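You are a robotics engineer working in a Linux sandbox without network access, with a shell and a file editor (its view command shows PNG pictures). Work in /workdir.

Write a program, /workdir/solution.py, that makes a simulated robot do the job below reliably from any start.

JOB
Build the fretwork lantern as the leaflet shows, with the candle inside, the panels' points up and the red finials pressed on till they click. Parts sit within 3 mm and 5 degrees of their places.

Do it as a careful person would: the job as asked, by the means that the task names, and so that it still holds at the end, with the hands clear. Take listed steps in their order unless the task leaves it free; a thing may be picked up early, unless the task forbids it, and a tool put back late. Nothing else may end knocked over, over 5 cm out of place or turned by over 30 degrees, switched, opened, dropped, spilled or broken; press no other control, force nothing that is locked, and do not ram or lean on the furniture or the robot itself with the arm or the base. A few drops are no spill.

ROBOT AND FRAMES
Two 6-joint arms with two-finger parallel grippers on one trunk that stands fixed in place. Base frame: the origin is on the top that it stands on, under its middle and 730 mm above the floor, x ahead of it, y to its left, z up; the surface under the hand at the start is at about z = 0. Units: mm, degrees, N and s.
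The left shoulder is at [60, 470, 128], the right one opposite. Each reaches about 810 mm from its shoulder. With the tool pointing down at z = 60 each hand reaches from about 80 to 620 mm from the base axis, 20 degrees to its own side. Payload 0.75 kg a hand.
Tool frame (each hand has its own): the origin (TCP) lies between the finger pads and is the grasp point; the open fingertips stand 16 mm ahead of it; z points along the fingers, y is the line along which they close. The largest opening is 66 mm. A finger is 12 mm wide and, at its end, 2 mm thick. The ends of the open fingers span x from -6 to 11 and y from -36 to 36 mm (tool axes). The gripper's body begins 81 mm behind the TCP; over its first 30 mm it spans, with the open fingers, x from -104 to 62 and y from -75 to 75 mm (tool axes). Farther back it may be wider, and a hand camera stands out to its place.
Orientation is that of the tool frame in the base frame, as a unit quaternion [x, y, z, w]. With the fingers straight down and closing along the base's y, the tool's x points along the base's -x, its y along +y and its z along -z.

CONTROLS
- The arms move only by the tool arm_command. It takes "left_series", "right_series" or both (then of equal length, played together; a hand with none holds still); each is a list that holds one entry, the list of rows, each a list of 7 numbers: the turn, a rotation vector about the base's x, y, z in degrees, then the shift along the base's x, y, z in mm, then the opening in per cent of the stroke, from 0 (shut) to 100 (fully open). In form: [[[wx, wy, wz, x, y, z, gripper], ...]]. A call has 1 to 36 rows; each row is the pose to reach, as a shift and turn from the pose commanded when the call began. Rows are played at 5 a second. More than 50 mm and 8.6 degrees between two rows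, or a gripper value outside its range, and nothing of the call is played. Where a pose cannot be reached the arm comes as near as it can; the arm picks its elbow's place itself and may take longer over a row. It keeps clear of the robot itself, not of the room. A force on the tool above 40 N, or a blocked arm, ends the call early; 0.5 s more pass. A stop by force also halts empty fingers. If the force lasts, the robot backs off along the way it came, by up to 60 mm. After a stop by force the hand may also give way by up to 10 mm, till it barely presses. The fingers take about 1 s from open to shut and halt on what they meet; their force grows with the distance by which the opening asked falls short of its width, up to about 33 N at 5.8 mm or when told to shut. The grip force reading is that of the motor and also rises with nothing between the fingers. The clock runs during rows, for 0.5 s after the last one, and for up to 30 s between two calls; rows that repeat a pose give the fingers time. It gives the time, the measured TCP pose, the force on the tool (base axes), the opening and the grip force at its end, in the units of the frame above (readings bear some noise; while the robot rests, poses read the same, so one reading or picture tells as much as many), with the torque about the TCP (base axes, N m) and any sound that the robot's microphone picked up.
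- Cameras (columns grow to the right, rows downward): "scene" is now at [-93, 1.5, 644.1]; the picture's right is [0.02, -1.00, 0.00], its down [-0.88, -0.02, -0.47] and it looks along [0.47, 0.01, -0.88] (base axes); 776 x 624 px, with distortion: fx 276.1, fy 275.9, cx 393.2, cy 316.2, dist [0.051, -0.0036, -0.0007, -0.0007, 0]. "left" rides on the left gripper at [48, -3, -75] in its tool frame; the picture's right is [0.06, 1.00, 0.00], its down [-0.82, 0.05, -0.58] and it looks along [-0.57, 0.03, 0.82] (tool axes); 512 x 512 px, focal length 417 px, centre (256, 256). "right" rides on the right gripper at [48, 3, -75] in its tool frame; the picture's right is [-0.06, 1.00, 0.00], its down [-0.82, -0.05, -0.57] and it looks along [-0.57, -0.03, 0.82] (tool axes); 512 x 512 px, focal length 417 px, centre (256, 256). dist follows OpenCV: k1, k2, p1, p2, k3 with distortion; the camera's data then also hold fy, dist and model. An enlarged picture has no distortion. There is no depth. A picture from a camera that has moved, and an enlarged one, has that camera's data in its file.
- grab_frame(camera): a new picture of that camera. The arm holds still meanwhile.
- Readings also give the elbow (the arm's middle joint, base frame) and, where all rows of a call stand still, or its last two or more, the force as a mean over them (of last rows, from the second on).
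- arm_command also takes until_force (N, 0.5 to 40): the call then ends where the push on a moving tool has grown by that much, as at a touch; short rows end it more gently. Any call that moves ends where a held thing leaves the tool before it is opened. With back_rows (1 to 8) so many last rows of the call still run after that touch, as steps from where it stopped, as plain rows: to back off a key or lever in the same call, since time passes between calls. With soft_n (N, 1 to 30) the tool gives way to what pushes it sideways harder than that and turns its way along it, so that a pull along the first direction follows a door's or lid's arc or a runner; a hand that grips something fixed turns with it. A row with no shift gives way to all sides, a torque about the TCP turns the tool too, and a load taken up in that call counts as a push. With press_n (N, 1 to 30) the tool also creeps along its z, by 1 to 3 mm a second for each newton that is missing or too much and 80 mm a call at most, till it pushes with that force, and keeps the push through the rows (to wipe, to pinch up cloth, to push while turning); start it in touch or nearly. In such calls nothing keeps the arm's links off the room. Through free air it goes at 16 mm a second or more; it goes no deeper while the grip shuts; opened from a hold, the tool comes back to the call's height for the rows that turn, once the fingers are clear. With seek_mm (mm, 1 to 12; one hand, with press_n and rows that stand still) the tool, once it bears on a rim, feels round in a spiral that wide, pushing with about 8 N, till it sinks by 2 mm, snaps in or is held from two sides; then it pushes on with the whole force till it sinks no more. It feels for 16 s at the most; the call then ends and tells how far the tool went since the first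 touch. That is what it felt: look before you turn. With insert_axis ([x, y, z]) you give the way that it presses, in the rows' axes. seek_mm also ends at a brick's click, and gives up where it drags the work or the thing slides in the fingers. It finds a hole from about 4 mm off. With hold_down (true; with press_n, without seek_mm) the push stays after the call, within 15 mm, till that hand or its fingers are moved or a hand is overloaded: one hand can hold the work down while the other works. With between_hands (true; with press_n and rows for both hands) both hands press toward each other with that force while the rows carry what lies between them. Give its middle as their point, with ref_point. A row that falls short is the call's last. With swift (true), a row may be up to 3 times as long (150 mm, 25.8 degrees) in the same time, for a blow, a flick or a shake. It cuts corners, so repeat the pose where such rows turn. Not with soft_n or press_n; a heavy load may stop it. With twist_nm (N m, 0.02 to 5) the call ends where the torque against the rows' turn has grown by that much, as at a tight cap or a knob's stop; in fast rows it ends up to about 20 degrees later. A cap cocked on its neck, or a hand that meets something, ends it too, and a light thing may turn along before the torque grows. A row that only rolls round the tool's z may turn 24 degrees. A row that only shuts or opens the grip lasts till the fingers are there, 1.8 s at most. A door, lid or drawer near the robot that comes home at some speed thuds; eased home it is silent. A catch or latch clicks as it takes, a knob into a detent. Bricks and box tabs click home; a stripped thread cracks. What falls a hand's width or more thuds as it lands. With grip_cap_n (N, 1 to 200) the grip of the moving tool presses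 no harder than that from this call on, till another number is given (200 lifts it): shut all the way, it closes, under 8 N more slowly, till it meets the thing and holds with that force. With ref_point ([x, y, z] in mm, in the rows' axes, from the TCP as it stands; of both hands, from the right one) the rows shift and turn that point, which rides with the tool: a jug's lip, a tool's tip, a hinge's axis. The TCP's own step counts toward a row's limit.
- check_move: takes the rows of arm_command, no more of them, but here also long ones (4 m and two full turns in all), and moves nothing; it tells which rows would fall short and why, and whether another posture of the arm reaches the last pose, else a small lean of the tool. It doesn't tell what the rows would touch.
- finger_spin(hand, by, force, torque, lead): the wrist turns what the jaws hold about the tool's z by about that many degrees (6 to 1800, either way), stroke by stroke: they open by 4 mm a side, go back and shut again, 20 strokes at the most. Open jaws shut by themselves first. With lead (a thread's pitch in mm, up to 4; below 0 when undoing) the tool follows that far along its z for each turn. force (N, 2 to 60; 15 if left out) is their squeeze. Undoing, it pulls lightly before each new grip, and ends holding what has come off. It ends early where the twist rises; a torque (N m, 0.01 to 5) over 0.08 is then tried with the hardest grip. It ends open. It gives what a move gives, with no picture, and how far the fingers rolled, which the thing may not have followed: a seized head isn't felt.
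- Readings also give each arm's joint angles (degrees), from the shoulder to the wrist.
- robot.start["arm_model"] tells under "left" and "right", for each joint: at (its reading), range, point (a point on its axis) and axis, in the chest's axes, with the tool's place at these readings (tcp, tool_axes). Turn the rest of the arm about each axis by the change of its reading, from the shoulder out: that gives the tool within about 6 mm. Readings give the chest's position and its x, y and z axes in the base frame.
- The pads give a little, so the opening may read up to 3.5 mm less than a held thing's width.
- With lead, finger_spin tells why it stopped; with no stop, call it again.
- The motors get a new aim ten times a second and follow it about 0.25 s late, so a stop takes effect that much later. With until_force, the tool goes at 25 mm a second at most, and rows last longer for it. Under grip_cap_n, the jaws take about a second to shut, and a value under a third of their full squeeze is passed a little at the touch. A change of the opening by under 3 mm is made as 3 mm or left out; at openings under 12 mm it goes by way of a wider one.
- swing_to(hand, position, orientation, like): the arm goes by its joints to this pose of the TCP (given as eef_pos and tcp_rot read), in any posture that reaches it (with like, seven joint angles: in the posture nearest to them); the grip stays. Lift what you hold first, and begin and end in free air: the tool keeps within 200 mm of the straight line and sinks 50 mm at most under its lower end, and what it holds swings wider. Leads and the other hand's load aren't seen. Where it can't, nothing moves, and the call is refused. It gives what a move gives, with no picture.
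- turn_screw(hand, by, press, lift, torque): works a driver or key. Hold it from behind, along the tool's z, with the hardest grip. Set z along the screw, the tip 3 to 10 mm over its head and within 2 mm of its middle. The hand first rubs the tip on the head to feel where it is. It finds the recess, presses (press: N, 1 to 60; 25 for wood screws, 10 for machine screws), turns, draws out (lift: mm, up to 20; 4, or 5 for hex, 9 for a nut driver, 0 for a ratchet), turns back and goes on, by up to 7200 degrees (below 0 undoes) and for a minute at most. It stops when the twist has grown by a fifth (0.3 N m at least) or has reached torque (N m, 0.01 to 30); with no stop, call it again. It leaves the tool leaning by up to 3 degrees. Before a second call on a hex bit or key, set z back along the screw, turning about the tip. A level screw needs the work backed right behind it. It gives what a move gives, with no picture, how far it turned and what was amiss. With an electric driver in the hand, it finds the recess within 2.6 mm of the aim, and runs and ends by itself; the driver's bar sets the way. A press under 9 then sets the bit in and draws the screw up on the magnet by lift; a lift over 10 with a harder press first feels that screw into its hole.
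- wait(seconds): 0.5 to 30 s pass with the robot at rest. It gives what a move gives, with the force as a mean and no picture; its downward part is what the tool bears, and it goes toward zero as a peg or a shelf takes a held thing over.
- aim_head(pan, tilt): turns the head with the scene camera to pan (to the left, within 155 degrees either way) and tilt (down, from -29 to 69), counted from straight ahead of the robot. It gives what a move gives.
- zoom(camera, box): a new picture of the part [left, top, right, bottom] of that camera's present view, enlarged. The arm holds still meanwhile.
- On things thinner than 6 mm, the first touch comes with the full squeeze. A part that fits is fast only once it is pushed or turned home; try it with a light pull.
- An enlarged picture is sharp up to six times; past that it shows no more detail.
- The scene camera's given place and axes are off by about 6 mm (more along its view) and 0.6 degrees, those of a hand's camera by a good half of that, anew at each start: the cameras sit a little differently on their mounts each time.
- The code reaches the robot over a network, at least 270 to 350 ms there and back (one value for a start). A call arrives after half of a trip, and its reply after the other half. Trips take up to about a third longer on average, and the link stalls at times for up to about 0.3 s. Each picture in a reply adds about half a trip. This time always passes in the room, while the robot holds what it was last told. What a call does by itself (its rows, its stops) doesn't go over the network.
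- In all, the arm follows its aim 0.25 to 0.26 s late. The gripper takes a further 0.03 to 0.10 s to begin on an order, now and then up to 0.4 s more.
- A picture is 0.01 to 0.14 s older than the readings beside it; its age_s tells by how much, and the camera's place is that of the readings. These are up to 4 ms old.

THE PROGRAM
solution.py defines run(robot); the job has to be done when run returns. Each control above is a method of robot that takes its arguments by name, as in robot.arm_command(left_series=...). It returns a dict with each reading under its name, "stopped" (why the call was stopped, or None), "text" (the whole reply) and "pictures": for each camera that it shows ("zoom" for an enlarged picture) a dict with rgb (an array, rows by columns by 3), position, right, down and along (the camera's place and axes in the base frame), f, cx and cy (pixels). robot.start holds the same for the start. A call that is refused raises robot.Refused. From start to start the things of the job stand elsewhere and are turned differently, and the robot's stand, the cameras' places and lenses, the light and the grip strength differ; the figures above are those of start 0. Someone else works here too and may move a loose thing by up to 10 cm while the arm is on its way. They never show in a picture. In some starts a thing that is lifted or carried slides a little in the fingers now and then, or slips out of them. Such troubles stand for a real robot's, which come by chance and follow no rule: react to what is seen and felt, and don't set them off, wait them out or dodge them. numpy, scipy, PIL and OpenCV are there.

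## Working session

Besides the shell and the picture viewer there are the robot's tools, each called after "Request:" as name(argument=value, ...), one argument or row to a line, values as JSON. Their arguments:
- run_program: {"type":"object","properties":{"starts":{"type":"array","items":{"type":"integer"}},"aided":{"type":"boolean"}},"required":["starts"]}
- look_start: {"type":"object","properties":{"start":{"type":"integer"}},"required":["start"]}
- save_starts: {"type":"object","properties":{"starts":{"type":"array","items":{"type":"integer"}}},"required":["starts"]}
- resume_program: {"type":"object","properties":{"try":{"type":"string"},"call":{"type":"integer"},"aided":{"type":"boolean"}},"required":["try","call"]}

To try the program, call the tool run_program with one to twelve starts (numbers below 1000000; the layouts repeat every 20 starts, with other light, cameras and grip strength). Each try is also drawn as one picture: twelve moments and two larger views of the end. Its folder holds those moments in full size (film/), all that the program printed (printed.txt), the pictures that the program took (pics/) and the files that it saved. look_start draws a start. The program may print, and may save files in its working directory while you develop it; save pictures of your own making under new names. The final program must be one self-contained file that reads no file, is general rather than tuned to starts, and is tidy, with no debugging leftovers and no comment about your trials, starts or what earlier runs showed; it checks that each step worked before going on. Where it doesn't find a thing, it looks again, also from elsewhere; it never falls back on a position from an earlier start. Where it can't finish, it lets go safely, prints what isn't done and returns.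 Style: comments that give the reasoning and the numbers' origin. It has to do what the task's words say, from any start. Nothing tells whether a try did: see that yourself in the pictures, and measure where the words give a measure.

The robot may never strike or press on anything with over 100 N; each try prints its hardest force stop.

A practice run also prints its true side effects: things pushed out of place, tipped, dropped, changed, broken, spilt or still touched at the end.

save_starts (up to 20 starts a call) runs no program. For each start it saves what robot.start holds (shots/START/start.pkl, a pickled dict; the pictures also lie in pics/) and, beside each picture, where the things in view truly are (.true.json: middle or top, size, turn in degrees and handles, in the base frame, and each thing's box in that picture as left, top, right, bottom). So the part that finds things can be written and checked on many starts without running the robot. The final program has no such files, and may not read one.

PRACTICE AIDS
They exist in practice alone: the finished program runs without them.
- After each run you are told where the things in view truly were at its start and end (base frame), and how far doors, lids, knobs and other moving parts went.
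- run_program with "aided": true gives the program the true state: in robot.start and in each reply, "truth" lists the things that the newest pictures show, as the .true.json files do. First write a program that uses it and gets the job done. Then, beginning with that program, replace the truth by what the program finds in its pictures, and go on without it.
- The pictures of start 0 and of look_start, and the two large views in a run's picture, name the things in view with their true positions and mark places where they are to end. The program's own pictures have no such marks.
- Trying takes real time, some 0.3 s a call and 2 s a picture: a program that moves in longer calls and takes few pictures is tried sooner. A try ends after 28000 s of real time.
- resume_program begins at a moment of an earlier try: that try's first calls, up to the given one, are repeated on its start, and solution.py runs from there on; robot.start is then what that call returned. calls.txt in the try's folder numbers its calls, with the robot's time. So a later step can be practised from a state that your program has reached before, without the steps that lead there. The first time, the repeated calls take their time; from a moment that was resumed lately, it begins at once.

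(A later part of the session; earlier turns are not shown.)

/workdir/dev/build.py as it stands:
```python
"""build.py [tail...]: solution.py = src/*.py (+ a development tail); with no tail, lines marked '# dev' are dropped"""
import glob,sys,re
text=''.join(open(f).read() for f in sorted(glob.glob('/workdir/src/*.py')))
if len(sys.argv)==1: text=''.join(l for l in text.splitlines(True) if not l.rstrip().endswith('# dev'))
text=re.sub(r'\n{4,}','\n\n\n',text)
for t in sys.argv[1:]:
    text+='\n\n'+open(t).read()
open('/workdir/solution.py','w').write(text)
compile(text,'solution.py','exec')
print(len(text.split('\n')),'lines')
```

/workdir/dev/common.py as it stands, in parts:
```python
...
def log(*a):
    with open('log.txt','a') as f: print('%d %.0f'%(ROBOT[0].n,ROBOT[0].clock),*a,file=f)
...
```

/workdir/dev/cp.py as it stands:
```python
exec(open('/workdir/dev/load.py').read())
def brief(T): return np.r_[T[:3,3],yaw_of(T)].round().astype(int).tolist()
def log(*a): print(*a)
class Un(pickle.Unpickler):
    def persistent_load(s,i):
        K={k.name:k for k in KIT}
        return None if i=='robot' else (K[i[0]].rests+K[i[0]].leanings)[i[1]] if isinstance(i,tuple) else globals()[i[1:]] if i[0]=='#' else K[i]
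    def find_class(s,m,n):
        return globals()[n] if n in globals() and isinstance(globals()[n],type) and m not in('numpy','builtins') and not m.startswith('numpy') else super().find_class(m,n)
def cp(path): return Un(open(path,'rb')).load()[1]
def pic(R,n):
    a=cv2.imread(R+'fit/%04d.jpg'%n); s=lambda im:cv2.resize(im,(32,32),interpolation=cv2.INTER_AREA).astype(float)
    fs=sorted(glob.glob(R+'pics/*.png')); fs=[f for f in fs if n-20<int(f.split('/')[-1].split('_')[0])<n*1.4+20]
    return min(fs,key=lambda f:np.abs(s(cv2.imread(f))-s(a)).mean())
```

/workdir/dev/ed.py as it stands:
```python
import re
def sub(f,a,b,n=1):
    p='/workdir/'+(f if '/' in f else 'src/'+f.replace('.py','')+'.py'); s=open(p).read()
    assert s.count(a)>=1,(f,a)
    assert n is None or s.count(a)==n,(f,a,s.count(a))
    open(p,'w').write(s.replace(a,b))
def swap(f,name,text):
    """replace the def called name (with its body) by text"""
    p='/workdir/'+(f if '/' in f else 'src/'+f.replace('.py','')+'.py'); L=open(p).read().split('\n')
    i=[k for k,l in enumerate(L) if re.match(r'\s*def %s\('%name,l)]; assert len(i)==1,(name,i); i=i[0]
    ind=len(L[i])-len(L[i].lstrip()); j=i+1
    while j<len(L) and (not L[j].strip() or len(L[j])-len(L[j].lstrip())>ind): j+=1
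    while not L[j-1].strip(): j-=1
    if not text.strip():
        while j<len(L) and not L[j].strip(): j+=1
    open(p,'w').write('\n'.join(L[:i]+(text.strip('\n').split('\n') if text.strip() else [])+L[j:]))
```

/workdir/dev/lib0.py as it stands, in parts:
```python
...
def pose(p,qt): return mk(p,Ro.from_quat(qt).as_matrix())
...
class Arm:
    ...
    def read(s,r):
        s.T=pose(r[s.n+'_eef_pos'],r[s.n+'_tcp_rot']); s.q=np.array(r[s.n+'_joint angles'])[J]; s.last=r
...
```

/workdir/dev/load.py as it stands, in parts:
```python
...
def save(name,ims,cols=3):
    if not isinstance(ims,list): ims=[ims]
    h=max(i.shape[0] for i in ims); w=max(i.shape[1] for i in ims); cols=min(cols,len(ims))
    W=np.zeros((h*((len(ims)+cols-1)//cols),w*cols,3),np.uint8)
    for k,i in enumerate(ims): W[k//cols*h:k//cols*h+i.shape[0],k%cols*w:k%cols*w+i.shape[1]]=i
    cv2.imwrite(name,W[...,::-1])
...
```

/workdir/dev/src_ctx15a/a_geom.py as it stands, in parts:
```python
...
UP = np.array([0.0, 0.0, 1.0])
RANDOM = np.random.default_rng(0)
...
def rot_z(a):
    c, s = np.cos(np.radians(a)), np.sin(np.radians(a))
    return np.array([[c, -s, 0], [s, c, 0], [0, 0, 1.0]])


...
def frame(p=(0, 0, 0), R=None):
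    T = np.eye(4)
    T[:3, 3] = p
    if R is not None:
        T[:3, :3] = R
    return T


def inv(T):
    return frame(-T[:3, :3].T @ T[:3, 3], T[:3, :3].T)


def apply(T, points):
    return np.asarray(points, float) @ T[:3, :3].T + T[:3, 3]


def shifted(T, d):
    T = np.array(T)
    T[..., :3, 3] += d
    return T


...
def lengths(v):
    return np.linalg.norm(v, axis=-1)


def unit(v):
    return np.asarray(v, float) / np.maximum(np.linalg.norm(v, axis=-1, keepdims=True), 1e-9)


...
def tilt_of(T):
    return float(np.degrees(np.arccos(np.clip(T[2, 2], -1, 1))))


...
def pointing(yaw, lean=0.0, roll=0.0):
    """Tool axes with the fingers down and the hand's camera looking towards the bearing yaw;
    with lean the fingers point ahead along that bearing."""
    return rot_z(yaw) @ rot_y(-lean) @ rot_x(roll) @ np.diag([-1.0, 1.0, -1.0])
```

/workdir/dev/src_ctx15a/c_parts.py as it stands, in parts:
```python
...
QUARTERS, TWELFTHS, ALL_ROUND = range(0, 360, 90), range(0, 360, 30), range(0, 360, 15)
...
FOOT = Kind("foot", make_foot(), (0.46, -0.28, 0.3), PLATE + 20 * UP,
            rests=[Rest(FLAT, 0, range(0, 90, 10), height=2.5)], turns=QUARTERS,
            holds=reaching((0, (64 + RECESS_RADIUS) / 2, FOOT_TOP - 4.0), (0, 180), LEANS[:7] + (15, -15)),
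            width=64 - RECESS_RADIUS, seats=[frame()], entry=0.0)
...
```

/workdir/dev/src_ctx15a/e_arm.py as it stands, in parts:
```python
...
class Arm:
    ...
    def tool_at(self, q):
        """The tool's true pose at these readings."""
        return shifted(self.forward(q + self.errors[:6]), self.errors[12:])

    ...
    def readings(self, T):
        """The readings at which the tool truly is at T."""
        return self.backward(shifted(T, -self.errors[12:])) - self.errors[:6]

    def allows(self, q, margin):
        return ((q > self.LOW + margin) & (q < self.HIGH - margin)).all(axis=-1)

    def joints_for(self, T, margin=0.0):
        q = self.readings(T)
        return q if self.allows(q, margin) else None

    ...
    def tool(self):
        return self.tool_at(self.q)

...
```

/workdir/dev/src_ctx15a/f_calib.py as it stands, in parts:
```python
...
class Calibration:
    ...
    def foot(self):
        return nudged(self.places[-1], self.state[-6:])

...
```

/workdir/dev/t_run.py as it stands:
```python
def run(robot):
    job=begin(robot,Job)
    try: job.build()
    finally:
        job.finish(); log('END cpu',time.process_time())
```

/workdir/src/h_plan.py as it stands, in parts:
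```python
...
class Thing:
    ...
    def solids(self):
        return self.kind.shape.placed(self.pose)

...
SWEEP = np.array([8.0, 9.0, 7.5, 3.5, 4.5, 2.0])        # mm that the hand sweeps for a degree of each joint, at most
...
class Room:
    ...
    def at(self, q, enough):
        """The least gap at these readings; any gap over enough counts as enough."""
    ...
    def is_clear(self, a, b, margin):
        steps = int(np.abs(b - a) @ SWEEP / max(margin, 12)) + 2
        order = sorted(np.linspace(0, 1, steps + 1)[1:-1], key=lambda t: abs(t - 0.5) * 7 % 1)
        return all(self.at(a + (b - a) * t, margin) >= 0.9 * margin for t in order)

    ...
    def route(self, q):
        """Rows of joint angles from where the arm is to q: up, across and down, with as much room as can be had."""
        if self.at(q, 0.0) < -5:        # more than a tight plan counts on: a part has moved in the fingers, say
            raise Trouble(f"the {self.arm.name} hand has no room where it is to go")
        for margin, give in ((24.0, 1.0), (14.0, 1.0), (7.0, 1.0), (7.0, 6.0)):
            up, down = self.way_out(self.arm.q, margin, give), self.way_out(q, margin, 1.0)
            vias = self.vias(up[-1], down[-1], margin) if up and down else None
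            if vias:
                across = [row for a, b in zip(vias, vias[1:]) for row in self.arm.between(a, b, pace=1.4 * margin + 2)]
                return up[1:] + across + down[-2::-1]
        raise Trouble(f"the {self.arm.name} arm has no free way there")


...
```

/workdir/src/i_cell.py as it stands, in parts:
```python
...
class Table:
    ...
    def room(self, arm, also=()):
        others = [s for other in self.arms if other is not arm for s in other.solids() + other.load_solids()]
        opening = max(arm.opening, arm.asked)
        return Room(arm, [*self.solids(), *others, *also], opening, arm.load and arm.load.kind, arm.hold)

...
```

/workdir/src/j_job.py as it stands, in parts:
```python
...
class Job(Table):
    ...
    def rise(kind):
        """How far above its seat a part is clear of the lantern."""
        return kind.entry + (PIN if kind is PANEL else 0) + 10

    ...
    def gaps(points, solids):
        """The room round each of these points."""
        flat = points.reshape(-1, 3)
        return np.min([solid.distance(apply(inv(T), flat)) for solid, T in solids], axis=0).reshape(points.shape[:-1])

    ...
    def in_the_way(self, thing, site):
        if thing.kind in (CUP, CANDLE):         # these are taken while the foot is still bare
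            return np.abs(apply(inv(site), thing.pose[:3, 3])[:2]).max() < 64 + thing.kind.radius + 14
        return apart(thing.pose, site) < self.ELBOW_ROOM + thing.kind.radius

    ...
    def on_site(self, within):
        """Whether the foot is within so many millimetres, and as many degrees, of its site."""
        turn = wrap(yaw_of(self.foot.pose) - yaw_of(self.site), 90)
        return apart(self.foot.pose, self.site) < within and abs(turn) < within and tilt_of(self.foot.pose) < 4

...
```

```bash
cd /workdir && python3 dev/build.py >/dev/null; cat dev/load.py; cat > /tmp/fly.py <<'E'
exec(open('/workdir/dev/cp.py').read())
import glob,time
seen=set()
for f in sorted(glob.glob('/workdir/runs/05[6-9]_start*/cp_find_kit0.pkl')+glob.glob('/workdir/runs/060_start2005/cp_find_kit0.pkl')):
    s=int(f.split('start')[1].split('/')[0])
    job=cp(f)
    if job.on_site(3): continue
    job.things=[t for t in job.things if not (t.kind.round and job.in_the_way(t,job.site))]
    plan=job.plan(job.foot,[job.site],12) or job.plan(job.foot,[job.site],12,None,True)
    if not plan: print(s,'no plan'); continue
    arm=plan.arm
    for o in job.arms: o.q=o.joints_for(frame([250,-430*o.side,260],pointing(0)))
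    arm.q=arm.readings(shifted(job.foot.pose@plan.turn@plan.grasp,12*UP)); arm.load=job.foot; arm.hold=inv(plan.grasp); arm.opening=38; arm.asked=0
    t=time.time()
    try: path=job.room(arm).route(arm.readings(shifted(plan.goal,12*UP)@plan.grasp))
    except Trouble as e: print(s,e); continue
    P=np.array([apply(arm.tool_at(q)@arm.hold,FOOT.cloud) for q in path])
    low=P[...,2].min(axis=1); sh=P.copy(); sh[...,2]=60
    g=job.gaps(sh,job.solids()).min(axis=1)
    print(s,s%20,'rows',len(path),'max h',round(low.max()),'rows over tall',(g<0).sum(),'near',(g<12).sum(),'tilt',round(max(tilt_of(arm.tool_at(q)@arm.hold) for q in path)),round(time.time()-t,1),'s')
E
python3 /tmp/fly.py
```

```text
import glob,os,pickle,time,sys
for _f in sorted(glob.glob('/workdir/src/*.py')):
    exec(compile(open(_f).read(),_f,'exec'))
np.set_printoptions(precision=2,suppress=True,linewidth=200)
def draw(view,items,scale=2,others=()):
    im=cv2.resize(view.rgb,None,fx=scale,fy=scale,interpolation=cv2.INTER_CUBIC)
    for k,(shape,T) in enumerate(items):
        oth=list(others)+[s for j,(sh,P) in enumerate(items) if j!=k for s in sh.placed(P)]
        m=Matches(view,shape,T,oth,np.eye(6)*1e-3)
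        if not m.count: continue
        hit=((np.abs(m.offset)<2*np.hypot(.55,.1*m.scale)[:,None])&(m.strength>.25)).any(axis=1)
        for u,h in zip(m.uv,hit):
            cv2.circle(im,tuple(int(v) for v in np.round(((u+.5)*scale-.5)*16)),int(16*max(1,scale*.6)),(0,255,255) if h else (255,0,255),-1,cv2.LINE_AA,4)
    return im
def save(name,ims,cols=3):
    if not isinstance(ims,list): ims=[ims]
    h=max(i.shape[0] for i in ims); w=max(i.shape[1] for i in ims); cols=min(cols,len(ims))
    W=np.zeros((h*((len(ims)+cols-1)//cols),w*cols,3),np.uint8)
    for k,i in enumerate(ims): W[k//cols*h:k//cols*h+i.shape[0],k%cols*w:k%cols*w+i.shape[1]]=i
    cv2.imwrite(name,W[...,::-1])
def resid(view,shape,T,others=()):
    """mean residual (mm, outward +) by tag"""
    m=Matches(view,shape,T,others,np.eye(6)*.15)
    out={}
    k=np.argmax(m.strength*np.exp(-.5*(m.offset/m.scale[:,None]/.8)**2),axis=1)
    o=m.offset[np.arange(m.count),k]/m.scale; s=m.strength[np.arange(m.count),k]
    for t in np.unique(m.rows[:,8]):
        sel=(m.rows[:,8]==t)&(s>.3)&(np.abs(o)<1.5)
        if sel.sum()>2: out[int(t)]=round(float(np.median(o[sel])),2)
    return out
import json
def picture(path):
    d=json.load(open(path[:-4]+'.json')); d['rgb']=cv2.imread(path)[...,::-1].copy(); return d
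class Rb:
    def __init__(s,start): s.start=pickle.load(open(f'/workdir/shots/{start}/start.pkl','rb'))
def handview(arm,path):
    v=View(picture(path)); v.q=arm.backward(v.pose@inv(arm.mount)); v.pose=arm.camera_at(v.q); v.tool=arm.tool_at(v.q); return v
def measure(views,make,p0,T,sig=(6,6,6,2,2,4),others=(),cam=(.3,.3,.3,.1,.1,.1),psig=1.0,its=6,win=1.0,verbose=True):
    """fit the parameters of make(**p) and one pose; each view may be a little off"""
    p=dict(p0); keys=list(p)
    T=fit_pose(views,make(**p),T,list(sig),others,tries=3000).pose
    D=np.zeros((len(views),6)); n=len(keys); N=n+6+6*len(views)
    for it in range(its):
        sh=make(**p); shs=[make(**{**p,k:p[k]+1e-3}) for k in keys]
        H=np.zeros((N,N)); g=np.zeros(N); rs=[]
        for i,v in enumerate(views):
            P=nudged(T,D[i]); m=Matches(v,sh,P,others,np.eye(6)*.3)
            if not m.count: continue
            eye=apply(inv(P),v.eye); rows=sh.seen_from(eye)
            idx=np.argmin(((m.rows[:,None,:6]-rows[None,:,:6])**2).sum(2),axis=1)
            Jp=np.zeros((m.count,n))
            for k,s2 in enumerate(shs):
                r2=s2.seen_from(eye)
                if len(r2)==len(rows): Jp[:,k]=((v.project(apply(P,r2[idx,:3]))-m.uv)*m.normal).sum(1)/1e-3
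            wd=np.hypot(.6,m.scale*max(.15,win*.6**it))
            a=m.strength*np.exp(-.5*(m.offset/wd[:,None])**2); k=a.argmax(1); o=m.offset[np.arange(m.count),k]; w=(a.max(1)/(a.max(1)+.2))/wd**2/3
            J=np.zeros((m.count,N)); J[:,:n]=Jp; J[:,n:n+6]=m.jacobian; J[:,n+6+6*i:n+12+6*i]=m.jacobian
            H+=J.T@(J*w[:,None]); g+=J.T@(w*o); rs.append(np.mean(a.max(1)>.15))
        pr=np.r_[np.full(n,psig**-2),np.full(6,1e-2),np.tile(np.array(cam)**-2.,len(views))]
        x0=np.r_[[p[k]-p0[k] for k in keys],np.zeros(6),D.ravel()]
        C=np.linalg.inv(H+np.diag(pr)); x=C@(g-pr*x0)
        for k,key in enumerate(keys): p[key]+=x[k]
        T=nudged(T,x[n:n+6]); D+=x[n+6:].reshape(-1,6)
    if verbose:
        print(' '.join(f'{k}={p[k]:.2f}({np.sqrt(C[i,i]):.2f})' for i,k in enumerate(keys))); print('  pose',T[:3,3],round(yaw_of(T),2),round(tilt_of(T),2),'support',np.round(rs,2))
    return p,T,[nudged(T,d) for d in D]
def truths(s):
    d=json.load(open(f'/workdir/shots/{s%20}/pics/000_scene.true.json')); return d if isinstance(d,list) else d['things']
def true_pose(t):
    return frame([t['centre'][0],t['centre'][1],t['foot_top_z'][0]+(TENON if 'post' in t['name'] else 0)],rot_z(t['yaw']))
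def sceneview(s):
    p=dict(Rb(s).start['pictures']['scene'])
    K=np.array([[p['f'],0,p['cx']-.5],[0,p['fy'],p['cy']-.5],[0,0,1]]); K2=K.copy(); K2[1,1]=p['f']
    p['rgb']=cv2.undistort(p['rgb'],K,np.array(p['dist'],float),None,K2); return View(p)
def ov(path):
    d=pickle.load(open(path,'rb')); d['rgb']=cv2.imdecode(d['rgb'],1); return View(d)
122 2 rows 22 max h 74 rows over tall 0 near 0 tilt 18 0.4 s
140 0 rows 12 max h 52 rows over tall 0 near 0 tilt 0 0.1 s
141 1 rows 9 max h 33 rows over tall 0 near 0 tilt 0 0.1 s
143 3 rows 10 max h 33 rows over tall 0 near 0 tilt 0 0.1 s
144 4 rows 11 max h 52 rows over tall 0 near 0 tilt 0 0.1 s
145 5 rows 42 max h 260 rows over tall 9 near 13 tilt 26 0.7 s
146 6 rows 20 max h 93 rows over tall 0 near 0 tilt 4 0.4 s
147 7 rows 12 max h 43 rows over tall 0 near 0 tilt 0 0.1 s
148 8 rows 13 max h 33 rows over tall 0 near 0 tilt 0 0.1 s
149 9 rows 19 max h 57 rows over tall 0 near 0 tilt 16 0.4 s
150 10 rows 11 max h 53 rows over tall 0 near 0 tilt 0 0.1 s
151 11 rows 32 max h 221 rows over tall 1 near 3 tilt 20 1.6 s
153 13 rows 26 max h 132 rows over tall 0 near 0 tilt 4 0.4 s
154 14 rows 16 max h 71 rows over tall 0 near 0 tilt 1 0.3 s
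155 15 rows 37 max h 205 rows over tall 2 near 4 tilt 30 0.6 s
156 16 rows 41 max h 193 rows over tall 21 near 25 tilt 16 0.5 s
157 17 rows 12 max h 52 rows over tall 0 near 0 tilt 0 0.1 s
158 18 rows 8 max h 33 rows over tall 0 near 0 tilt 0 0.1 s
159 19 rows 34 max h 200 rows over tall 3 near 7 tilt 16 1.2 s
160 0 rows 12 max h 52 rows over tall 0 near 0 tilt 0 0.1 s
162 2 rows 19 max h 82 rows over tall 0 near 0 tilt 8 0.3 s
171 11 rows 30 max h 189 rows over tall 7 near 10 tilt 12 2.1 s
191 11 rows 30 max h 198 rows over tall 5 near 9 tilt 23 2.4 s
1000 0 rows 12 max h 52 rows over tall 0 near 0 tilt 0 0.1 s
1001 1 rows 23 max h 67 rows over tall 0 near 0 tilt 10 0.3 s
1003 3 rows 12 max h 52 rows over tall 0 near 0 tilt 0 0.1 s
1004 4 rows 11 max h 52 rows over tall 0 near 0 tilt 0 0.1 s
1005 5 rows 48 max h 192 rows over tall 13 near 17 tilt 6 0.5 s
1006 6 rows 10 max h 33 rows over tall 0 near 0 tilt 0 0.1 s
1007 7 rows 11 max h 37 rows over tall 0 near 0 tilt 0 0.1 s
1008 8 rows 14 max h 33 rows over tall 0 near 0 tilt 0 0.1 s
1009 9 rows 19 max h 55 rows over tall 0 near 0 tilt 7 0.4 s
1010 10 rows 11 max h 52 rows over tall 0 near 0 tilt 0 0.1 s
1013 13 rows 26 max h 132 rows over tall 0 near 0 tilt 4 0.3 s
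2000 0 rows 12 max h 52 rows over tall 0 near 0 tilt 0 0.1 s
2001 1 rows 9 max h 33 rows over tall 0 near 0 tilt 0 0.1 s
2002 2 rows 20 max h 52 rows over tall 0 near 0 tilt 2 0.1 s
2003 3 rows 10 max h 33 rows over tall 0 near 0 tilt 0 0.1 s
2004 4 rows 9 max h 33 rows over tall 0 near 0 tilt 0 0.1 s
2005 5 rows 42 max h 246 rows over tall 9 near 12 tilt 19 0.6 s
2006 6 rows 10 max h 33 rows over tall 0 near 0 tilt 0 0.1 s
2007 7 rows 13 max h 52 rows over tall 0 near 0 tilt 0 0.1 s
2008 8 rows 14 max h 33 rows over tall 0 near 0 tilt 0 0.1 s
2009 9 rows 18 max h 68 rows over tall 0 near 0 tilt 9 0.4 s
2010 10 rows 10 max h 42 rows over tall 0 near 0 tilt 0 0.1 s
2011 11 rows 29 max h 163 rows over tall 3 near 7 tilt 17 2.4 s
2005 5 rows 42 max h 274 rows over tall 6 near 8 tilt 26 0.7 s
```

```bash
cd /workdir && cat > /tmp/fly2.py <<'E'
exec(open('/workdir/dev/cp.py').read())
import glob,time
def setup(f):
    job=cp(f)
    if job.on_site(3): return None
    job.things=[t for t in job.things if not (t.kind.round and job.in_the_way(t,job.site))]
    plan=job.plan(job.foot,[job.site],12) or job.plan(job.foot,[job.site],12,None,True)
    if not plan: return None
    arm=plan.arm
    for o in job.arms: o.q=o.joints_for(frame([250,-430*o.side,260],pointing(0)))
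    arm.q=arm.readings(shifted(job.foot.pose@plan.turn@plan.grasp,12*UP)); arm.load=job.foot; arm.hold=inv(plan.grasp); arm.opening=38; arm.asked=0
    return job,arm,arm.readings(shifted(plan.goal,12*UP)@plan.grasp)
def top(job,arm,path,title):
    im=np.full((420,520,3),255,np.uint8); px=lambda p:np.c_[260-p[:,1]*.55,370-p[:,0]*.55].astype(np.int32)
    for s,T in job.solids():
        c=apply(T,s.corners); h=c[:,2].max()
        if h>200: c=c[c[:,2]<100]
        cv2.fillConvexPoly(im,cv2.convexHull(px(c)),(80,80,80) if h>60 else (200,200,200))
    for k,q in enumerate(path):
        P=apply(arm.tool_at(q)@arm.hold,FOOT.cloud); h=P[:,2].min()
        if k%3==0 or k==len(path)-1: cv2.polylines(im,[cv2.convexHull(px(P))],True,(255,0,0) if h>70 else (0,160,0),1)
    cv2.putText(im,title,(5,20),0,.6,(0,0,0)); return im
if __name__=='__main__':
    ims=[]
    for f in ('056_start145','056_start151','057_start155','057_start156','057_start159','057_start153'):
        f=glob.glob('/workdir/runs/05*_'+f.split('_')[1]+'/cp_find_kit0.pkl')[-1]
        job,arm,q=setup(f); ims.append(top(job,arm,job.room(arm).route(q),f.split('/')[3]+' '+arm.name))
    save('/tmp/fly.png',ims)
E
python3 /tmp/fly2.py
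```

```text
(no output)
```

View /tmp/fly.png

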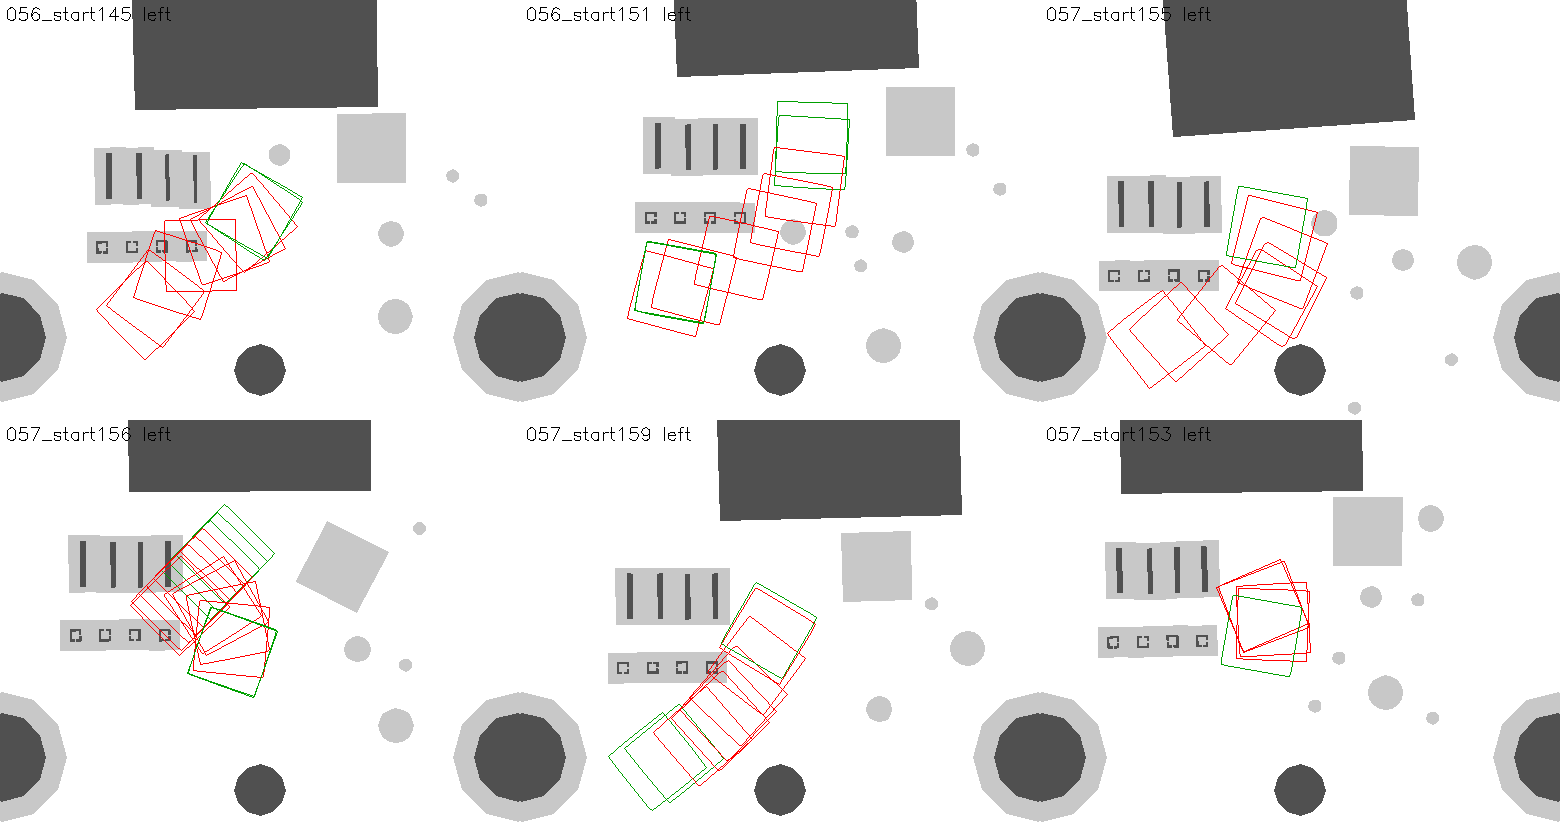

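```bash
cd /workdir && cp src/h_plan.py /tmp/h_plan_before.py && cat > /tmp/e2.py <<'E'
exec(open('/workdir/dev/ed.py').read())
swap('h_plan','way_out','''
    def way_out(self, q, margin, give, low=False):
        """Joint angles from q to where the arm has margin to spare: straight up, or else back along the fingers,
        as nearly as the joints allow; to stay low, also aslant to any side. A tight gap may shrink by give."""
        T, least = self.arm.tool_at(q), min(self.at(q, margin), 3.0) - give
        others = ([rot_z(a) @ (0.8, 0, 0.6) for a in TWELFTHS] if low else
                  [-T[:3, 2], unit(UP + unit(self.arm.shoulder - T[:3, 3]))])
        for way in (UP, *others):
            path = [q]
            for far in range(10, 70 if low else 300, 10):
                gap = self.at(path[-1], margin)
                if gap >= margin:
                    return path
                path.append(np.clip(self.arm.readings(shifted(T, far * way)), Arm.LOW - 1, Arm.HIGH + 1))
                if gap < least or not np.abs(path[-1] - path[-2]).max() < 7:        # too long for a row, or too far
                    break
        return None
''')
swap('h_plan','vias','''
    def postures(self, a, b, low):
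        """Random postures round the way from a to b. Low ones are moved and turned on the level of either end."""
        if low:
            A, B = self.arm.tool_at(a), self.arm.tool_at(b)
            poses = np.array([frame(shifted(A, (B - A)[:3, 3] * t)[:3, 3] + (x, y, z), rot_z(yaw) @ (A, B)[t > 0.5][:3, :3])
                              for t, x, y, z, yaw in RANDOM.uniform((0, -110, -110, 0, -60), (1, 110, 110, 35, 60), (600, 5)).tolist()])
            drawn = self.arm.readings(poses[lengths(poses[:, :2, 3]) > 120])
            return drawn[self.arm.allows(drawn, 1.0)]
        drawn = a + (b - a) * RANDOM.uniform(-0.1, 1.1, (120, 1)).clip(0, 1)
        drawn += RANDOM.normal(size=(120, 6)) * (9, 10, 12, 0, 10, 0)
        drawn[:, 1] -= RANDOM.uniform(0, 18, 120)       # the shoulder lifts the hand over things
        return np.clip(drawn, Arm.LOW + 1, Arm.HIGH - 1)

    def vias(self, a, b, margin, low=False):
        """Postures to pass on the way from a to b: the shortest way through a web of random ones."""
        if self.is_clear(a, b, margin):
            return [a, b]
        nodes = np.array([a, b] + [q for q in self.postures(a, b, low) if self.at(q, margin + 5) >= margin + 5])
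        cost = lengths((nodes[:, None] - nodes[None]) * SWEEP) + 60.0
        cost = cost ** 1.5 if low else cost
        checked = set()
        for _ in range(250):
            distance, before = dijkstra(cost, indices=1, return_predecessors=True)
            if not np.isfinite(distance[0]):
                break
            way = [0]
            while way[-1] != 1:
                way.append(before[way[-1]])
            for i, j in zip(way, way[1:]):
                if (i, j) not in checked and not self.is_clear(nodes[i], nodes[j], margin):
                    cost[i, j] = cost[j, i] = np.inf
                    break
                checked.add((i, j))
            else:
                return list(nodes[way])
        return None
''')
sub('h_plan','''        for margin, give in ((24.0, 1.0), (14.0, 1.0), (7.0, 1.0), (7.0, 6.0)):
            up, down = self.way_out(self.arm.q, margin, give), self.way_out(q, margin, 1.0)
            vias = self.vias(up[-1], down[-1], margin) if up and down else None
''','''        lows = [(24.0, 1.0, True), (14.0, 1.0, True), (10.0, 1.0, True)] if self.arm.load else []
        for margin, give, low in lows + [(24.0, 1.0, False), (14.0, 1.0, False), (7.0, 1.0, False), (7.0, 6.0, False)]:
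            up, down = self.way_out(self.arm.q, margin, give, low), self.way_out(q, margin, 1.0, low)
            vias = self.vias(up[-1], down[-1], margin, low) if up and down else None
            self.used = (margin, low, up and len(up), down and len(down), vias and len(vias))  # dev
''')
E
python3 /tmp/e2.py && cat > /tmp/fly3.py <<'E'
__name__='x'
exec(open('/tmp/fly2.py').read())
ims=[]
for f in sorted(glob.glob('/workdir/runs/05[6-9]_start*/cp_find_kit0.pkl')):
    s=int(f.split('start')[1].split('/')[0])
    if s%20 not in (2,5,6,11,13,15,16,19): continue
    r=setup(f)
    if not r: continue
    job,arm,q=r; t=time.time(); room=job.room(arm); path=room.route(q); t=time.time()-t
    P=np.array([apply(arm.tool_at(q)@arm.hold,FOOT.cloud) for q in path])
    low=P[...,2].min(axis=1); sh=P.copy(); sh[...,2]=60
    g=job.gaps(sh,job.solids()).min(axis=1)
    print(s,s%20,'rows',len(path),'max h',round(low.max()),'over tall',(g<0).sum(),'mingap',round(g.min()),'tilt',round(max(tilt_of(arm.tool_at(q)@arm.hold) for q in path)),round(t,1),'s',room.used)
    if s in (145,151,155,156,159,153): ims.append(top(job,arm,path,str(s)))
save('/tmp/fly.png',ims)
E
python3 /tmp/fly3.py
```

```text
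122 2 rows 19 max h 71 over tall 0 mingap 25 tilt 0 0.7 s (24.0, True, 3, 5, 3)
145 5 rows 50 max h 71 over tall 0 mingap 16 tilt 2 1.0 s (14.0, True, 4, 4, 6)
146 6 rows 18 max h 58 over tall 0 mingap 32 tilt 0 1.0 s (24.0, True, 3, 3, 3)
151 11 rows 38 max h 82 over tall 0 mingap 26 tilt 1 1.2 s (24.0, True, 3, 5, 6)
153 13 rows 17 max h 52 over tall 0 mingap 25 tilt 0 0.2 s (24.0, True, 6, 5, 2)
155 15 rows 39 max h 242 over tall 3 mingap -6 tilt 37 1.9 s (24.0, False, 15, 5, 3)
156 16 rows 24 max h 61 over tall 0 mingap 25 tilt 0 0.9 s (24.0, True, 5, 4, 4)
159 19 rows 38 max h 63 over tall 0 mingap 16 tilt 1 3.5 s (14.0, True, 2, 4, 6)
162 2 rows 19 max h 60 over tall 0 mingap 26 tilt 0 0.6 s (24.0, True, 3, 5, 3)
171 11 rows 47 max h 80 over tall 0 mingap 31 tilt 2 1.1 s (24.0, True, 3, 5, 9)
191 11 rows 41 max h 80 over tall 0 mingap 24 tilt 2 1.1 s (24.0, True, 3, 5, 7)
1005 5 rows 50 max h 77 over tall 0 mingap 16 tilt 4 1.1 s (14.0, True, 4, 4, 6)
1006 6 rows 10 max h 33 over tall 0 mingap 39 tilt 0 0.0 s (24.0, True, 3, 3, 2)
1013 13 rows 17 max h 52 over tall 0 mingap 25 tilt 0 0.2 s (24.0, True, 6, 5, 2)
2002 2 rows 20 max h 52 over tall 0 mingap 23 tilt 2 0.0 s (24.0, True, 3, 5, 2)
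2005 5 rows 51 max h 77 over tall 0 mingap 16 tilt 4 1.1 s (14.0, True, 4, 4, 6)
2006 6 rows 10 max h 33 over tall 0 mingap 38 tilt 0 0.0 s (24.0, True, 3, 3, 2)
2011 11 rows 44 max h 71 over tall 0 mingap 28 tilt 2 1.3 s (24.0, True, 3, 5, 7)
```

```bash
cd /workdir && cat > /tmp/e3.py <<'E'
exec(open('/workdir/dev/ed.py').read())
swap('h_plan','postures','''
    def postures(self, a, b, low):
        """Random postures round the way from a to b. In low ones the hand leans as it does at either end,
        and keeps off the mast, beside which the robot would not let it rise."""
        if low:
            A, B = self.arm.tool_at(a), self.arm.tool_at(b)
            draws = RANDOM.uniform((0, -60, -110, -110, 0), (1, 60, 110, 110, 35), (600, 5))
            poses = np.array([frame((A + t * (B - A))[:3, 3] + shift, rot_z(yaw) @ (A if t < 0.5 else B)[:3, :3])
                              for t, yaw, *shift in draws])
            drawn = self.arm.readings(poses[lengths(poses[:, :2, 3]) > 120])
            return drawn[self.arm.allows(drawn, 1.0)]
        drawn = a + (b - a) * RANDOM.uniform(-0.1, 1.1, (120, 1)).clip(0, 1)
        drawn += RANDOM.normal(size=(120, 6)) * (9, 10, 12, 0, 10, 0)
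        drawn[:, 1] -= RANDOM.uniform(0, 18, 120)       # the shoulder lifts the hand over things
        return np.clip(drawn, Arm.LOW + 1, Arm.HIGH - 1)
''')
sub('h_plan','''        cost = lengths((nodes[:, None] - nodes[None]) * SWEEP) + 60.0
        cost = cost ** 1.5 if low else cost
''','''        cost = (lengths((nodes[:, None] - nodes[None]) * SWEEP) + 60.0) ** (1.5 if low else 1)      # short legs stay low
''')
sub('h_plan','''        lows = [(24.0, 1.0, True), (14.0, 1.0, True), (10.0, 1.0, True)] if self.arm.load else []
        for margin, give, low in lows + [(24.0, 1.0, False), (14.0, 1.0, False), (7.0, 1.0, False), (7.0, 6.0, False)]:
''','''        ways = [(24.0, 1.0, False), (14.0, 1.0, False), (7.0, 1.0, False), (7.0, 6.0, False)]
        if self.arm.load and max(self.arm.tool[2, 3], self.arm.tool_at(q)[2, 3]) < 90:
            ways[:0] = [(24.0, 1.0, True), (14.0, 1.0, True)]
        for margin, give, low in ways:
''')
sub('h_plan','''with as much room as can be had."""
        if self.at''','''with as much room as can be had.
        A part that stays on the table goes round the tall things, not over them: should it slip, it won't fall far."""
        if self.at''')
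sub('h_plan','''            self.used = (margin, low, up and len(up), down and len(down), vias and len(vias))  # dev
            if vias:
''','''            if vias:
                self.used = (margin, low, len(up), len(down), len(vias))  # dev
                if low and (len(vias) > 2 or margin < 24): log('   low way', *self.used)  # dev
''')
sub('h_plan','def way_out(self, q, margin, give, low=False):','def way_out(self, q, margin, give, low):')
sub('h_plan','def vias(self, a, b, margin, low=False):','def vias(self, a, b, margin, low):')
E
python3 /tmp/e3.py && grep -n "way_out\|vias(" src/*.py | cut -c1-140; python3 /tmp/fly3.py | grep -v "low way"; python3 dev/build.py && python3 dev/lint.py -a
```

```text
src/h_plan.py:74:    def way_out(self, q, margin, give, low):
src/h_plan.py:111:    def vias(self, a, b, margin, low):
src/h_plan.py:143:            up, down = self.way_out(self.arm.q, margin, give, low), self.way_out(q, margin, 1.0, low)
src/h_plan.py:144:            vias = self.vias(up[-1], down[-1], margin, low) if up and down else None
122 2 rows 19 max h 67 over tall 0 mingap 26 tilt 0 0.6 s (24.0, True, 3, 5, 3)
145 5 rows 53 max h 77 over tall 0 mingap 16 tilt 2 1.1 s (14.0, True, 4, 4, 7)
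146 6 rows 18 max h 63 over tall 0 mingap 30 tilt 0 1.0 s (24.0, True, 3, 3, 3)
151 11 rows 39 max h 80 over tall 0 mingap 28 tilt 1 1.2 s (24.0, True, 3, 5, 7)
153 13 rows 17 max h 52 over tall 0 mingap 25 tilt 0 0.2 s (24.0, True, 6, 5, 2)
155 15 rows 35 max h 179 over tall 2 mingap -3 tilt 9 0.6 s (24.0, False, 15, 5, 3)
156 16 rows 25 max h 52 over tall 0 mingap 25 tilt 0 0.9 s (24.0, True, 5, 4, 4)
159 19 rows 40 max h 66 over tall 0 mingap 17 tilt 2 3.7 s (14.0, True, 2, 4, 6)
162 2 rows 19 max h 55 over tall 0 mingap 24 tilt 1 0.7 s (24.0, True, 3, 5, 3)
171 11 rows 43 max h 68 over tall 0 mingap 25 tilt 2 1.2 s (24.0, True, 3, 5, 7)
191 11 rows 35 max h 74 over tall 0 mingap 29 tilt 0 1.2 s (24.0, True, 3, 5, 6)
1005 5 rows 43 max h 63 over tall 0 mingap 15 tilt 4 1.1 s (14.0, True, 4, 4, 5)
1006 6 rows 10 max h 33 over tall 0 mingap 39 tilt 0 0.0 s (24.0, True, 3, 3, 2)
1013 13 rows 17 max h 52 over tall 0 mingap 25 tilt 0 0.2 s (24.0, True, 6, 5, 2)
2002 2 rows 20 max h 52 over tall 0 mingap 23 tilt 2 0.0 s (24.0, True, 3, 5, 2)
2005 5 rows 44 max h 65 over tall 0 mingap 16 tilt 4 1.0 s (14.0, True, 4, 4, 5)
2006 6 rows 10 max h 33 over tall 0 mingap 38 tilt 0 0.0 s (24.0, True, 3, 3, 2)
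2011 11 rows 45 max h 81 over tall 0 mingap 27 tilt 1 1.2 s (24.0, True, 3, 5, 8)
2460 lines
attribute? 137 hull.equations
attribute? 138 hull.simplices
attribute? 2432 contextlib.suppress
attribute? 137 hull.equations
unused: []
long: [1332]
```

View /tmp/fly.png

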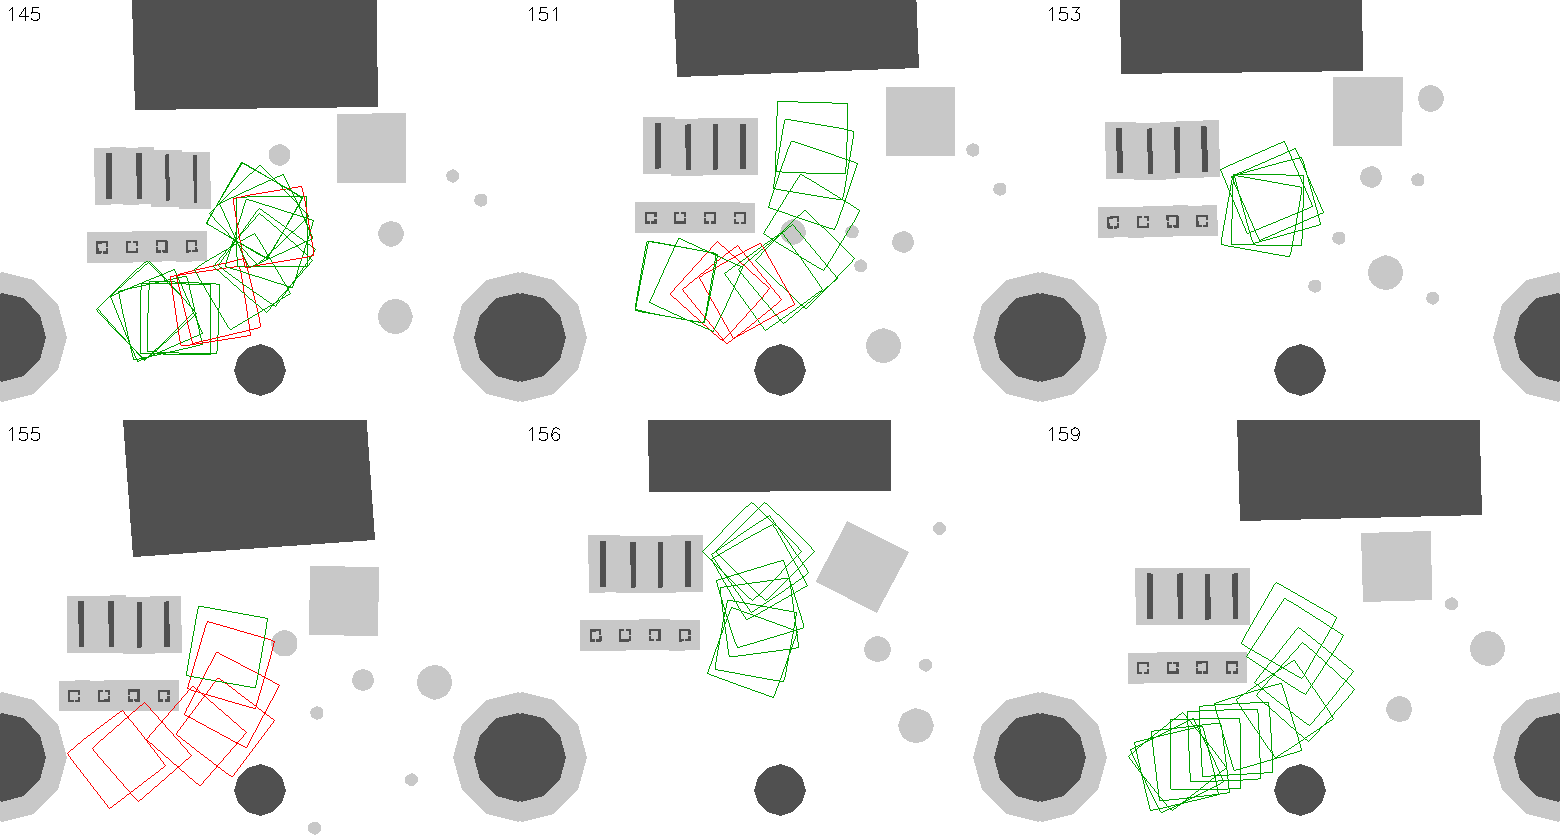

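```bash
cd /workdir && sed -n 1332p solution.py; cat > /tmp/fly4.py <<'E'
__name__='x'
exec(open('/tmp/fly2.py').read())
job,arm,q=setup(glob.glob('/workdir/runs/05*_start155/cp_find_kit0.pkl')[-1]); room=job.room(arm)
print(arm.q, arm.tool[:3,3], arm.tool[:3,2], room.at(arm.q,30))
for m in (24,14,10,7):
    up,down=room.way_out(arm.q,m,1.0,True),room.way_out(q,m,1.0,True)
    v=up and down and room.vias(up[-1],down[-1],m,True)
    print(m,up and len(up),down and len(down),v and len(v))
E
python3 /tmp/fly4.py
```

```text
        cost = (lengths((nodes[:, None] - nodes[None]) * SWEEP) + 60.0) ** (1.5 if low else 1)      # short legs stay low
[ 72.58 -13.05 142.82  21.37  45.9  -79.74] [ 82.47 226.88  47.75] [-0.21 -0.16 -0.97] -0.003272664542867787
24 None 5 None
14 None 2 None
10 4 1 None
7 4 1 None
```

```bash
cd /workdir && cat > /tmp/e4.py <<'E'
exec(open('/workdir/dev/ed.py').read())
sub('h_plan','''** (1.5 if low else 1)      # short legs stay low''','''** (1.5 if low else 1)     # short legs stay low''')
E
python3 /tmp/e4.py; python3 dev/build.py && python3 dev/lint.py -a && python3 dev/build.py dev/common.py dev/t_run.py; du -sh runs
```

```text
2460 lines
attribute? 137 hull.equations
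attribute? 138 hull.simplices
attribute? 2432 contextlib.suppress
attribute? 137 hull.equations
unused: []
long: []
2569 lines
36G	runs
```

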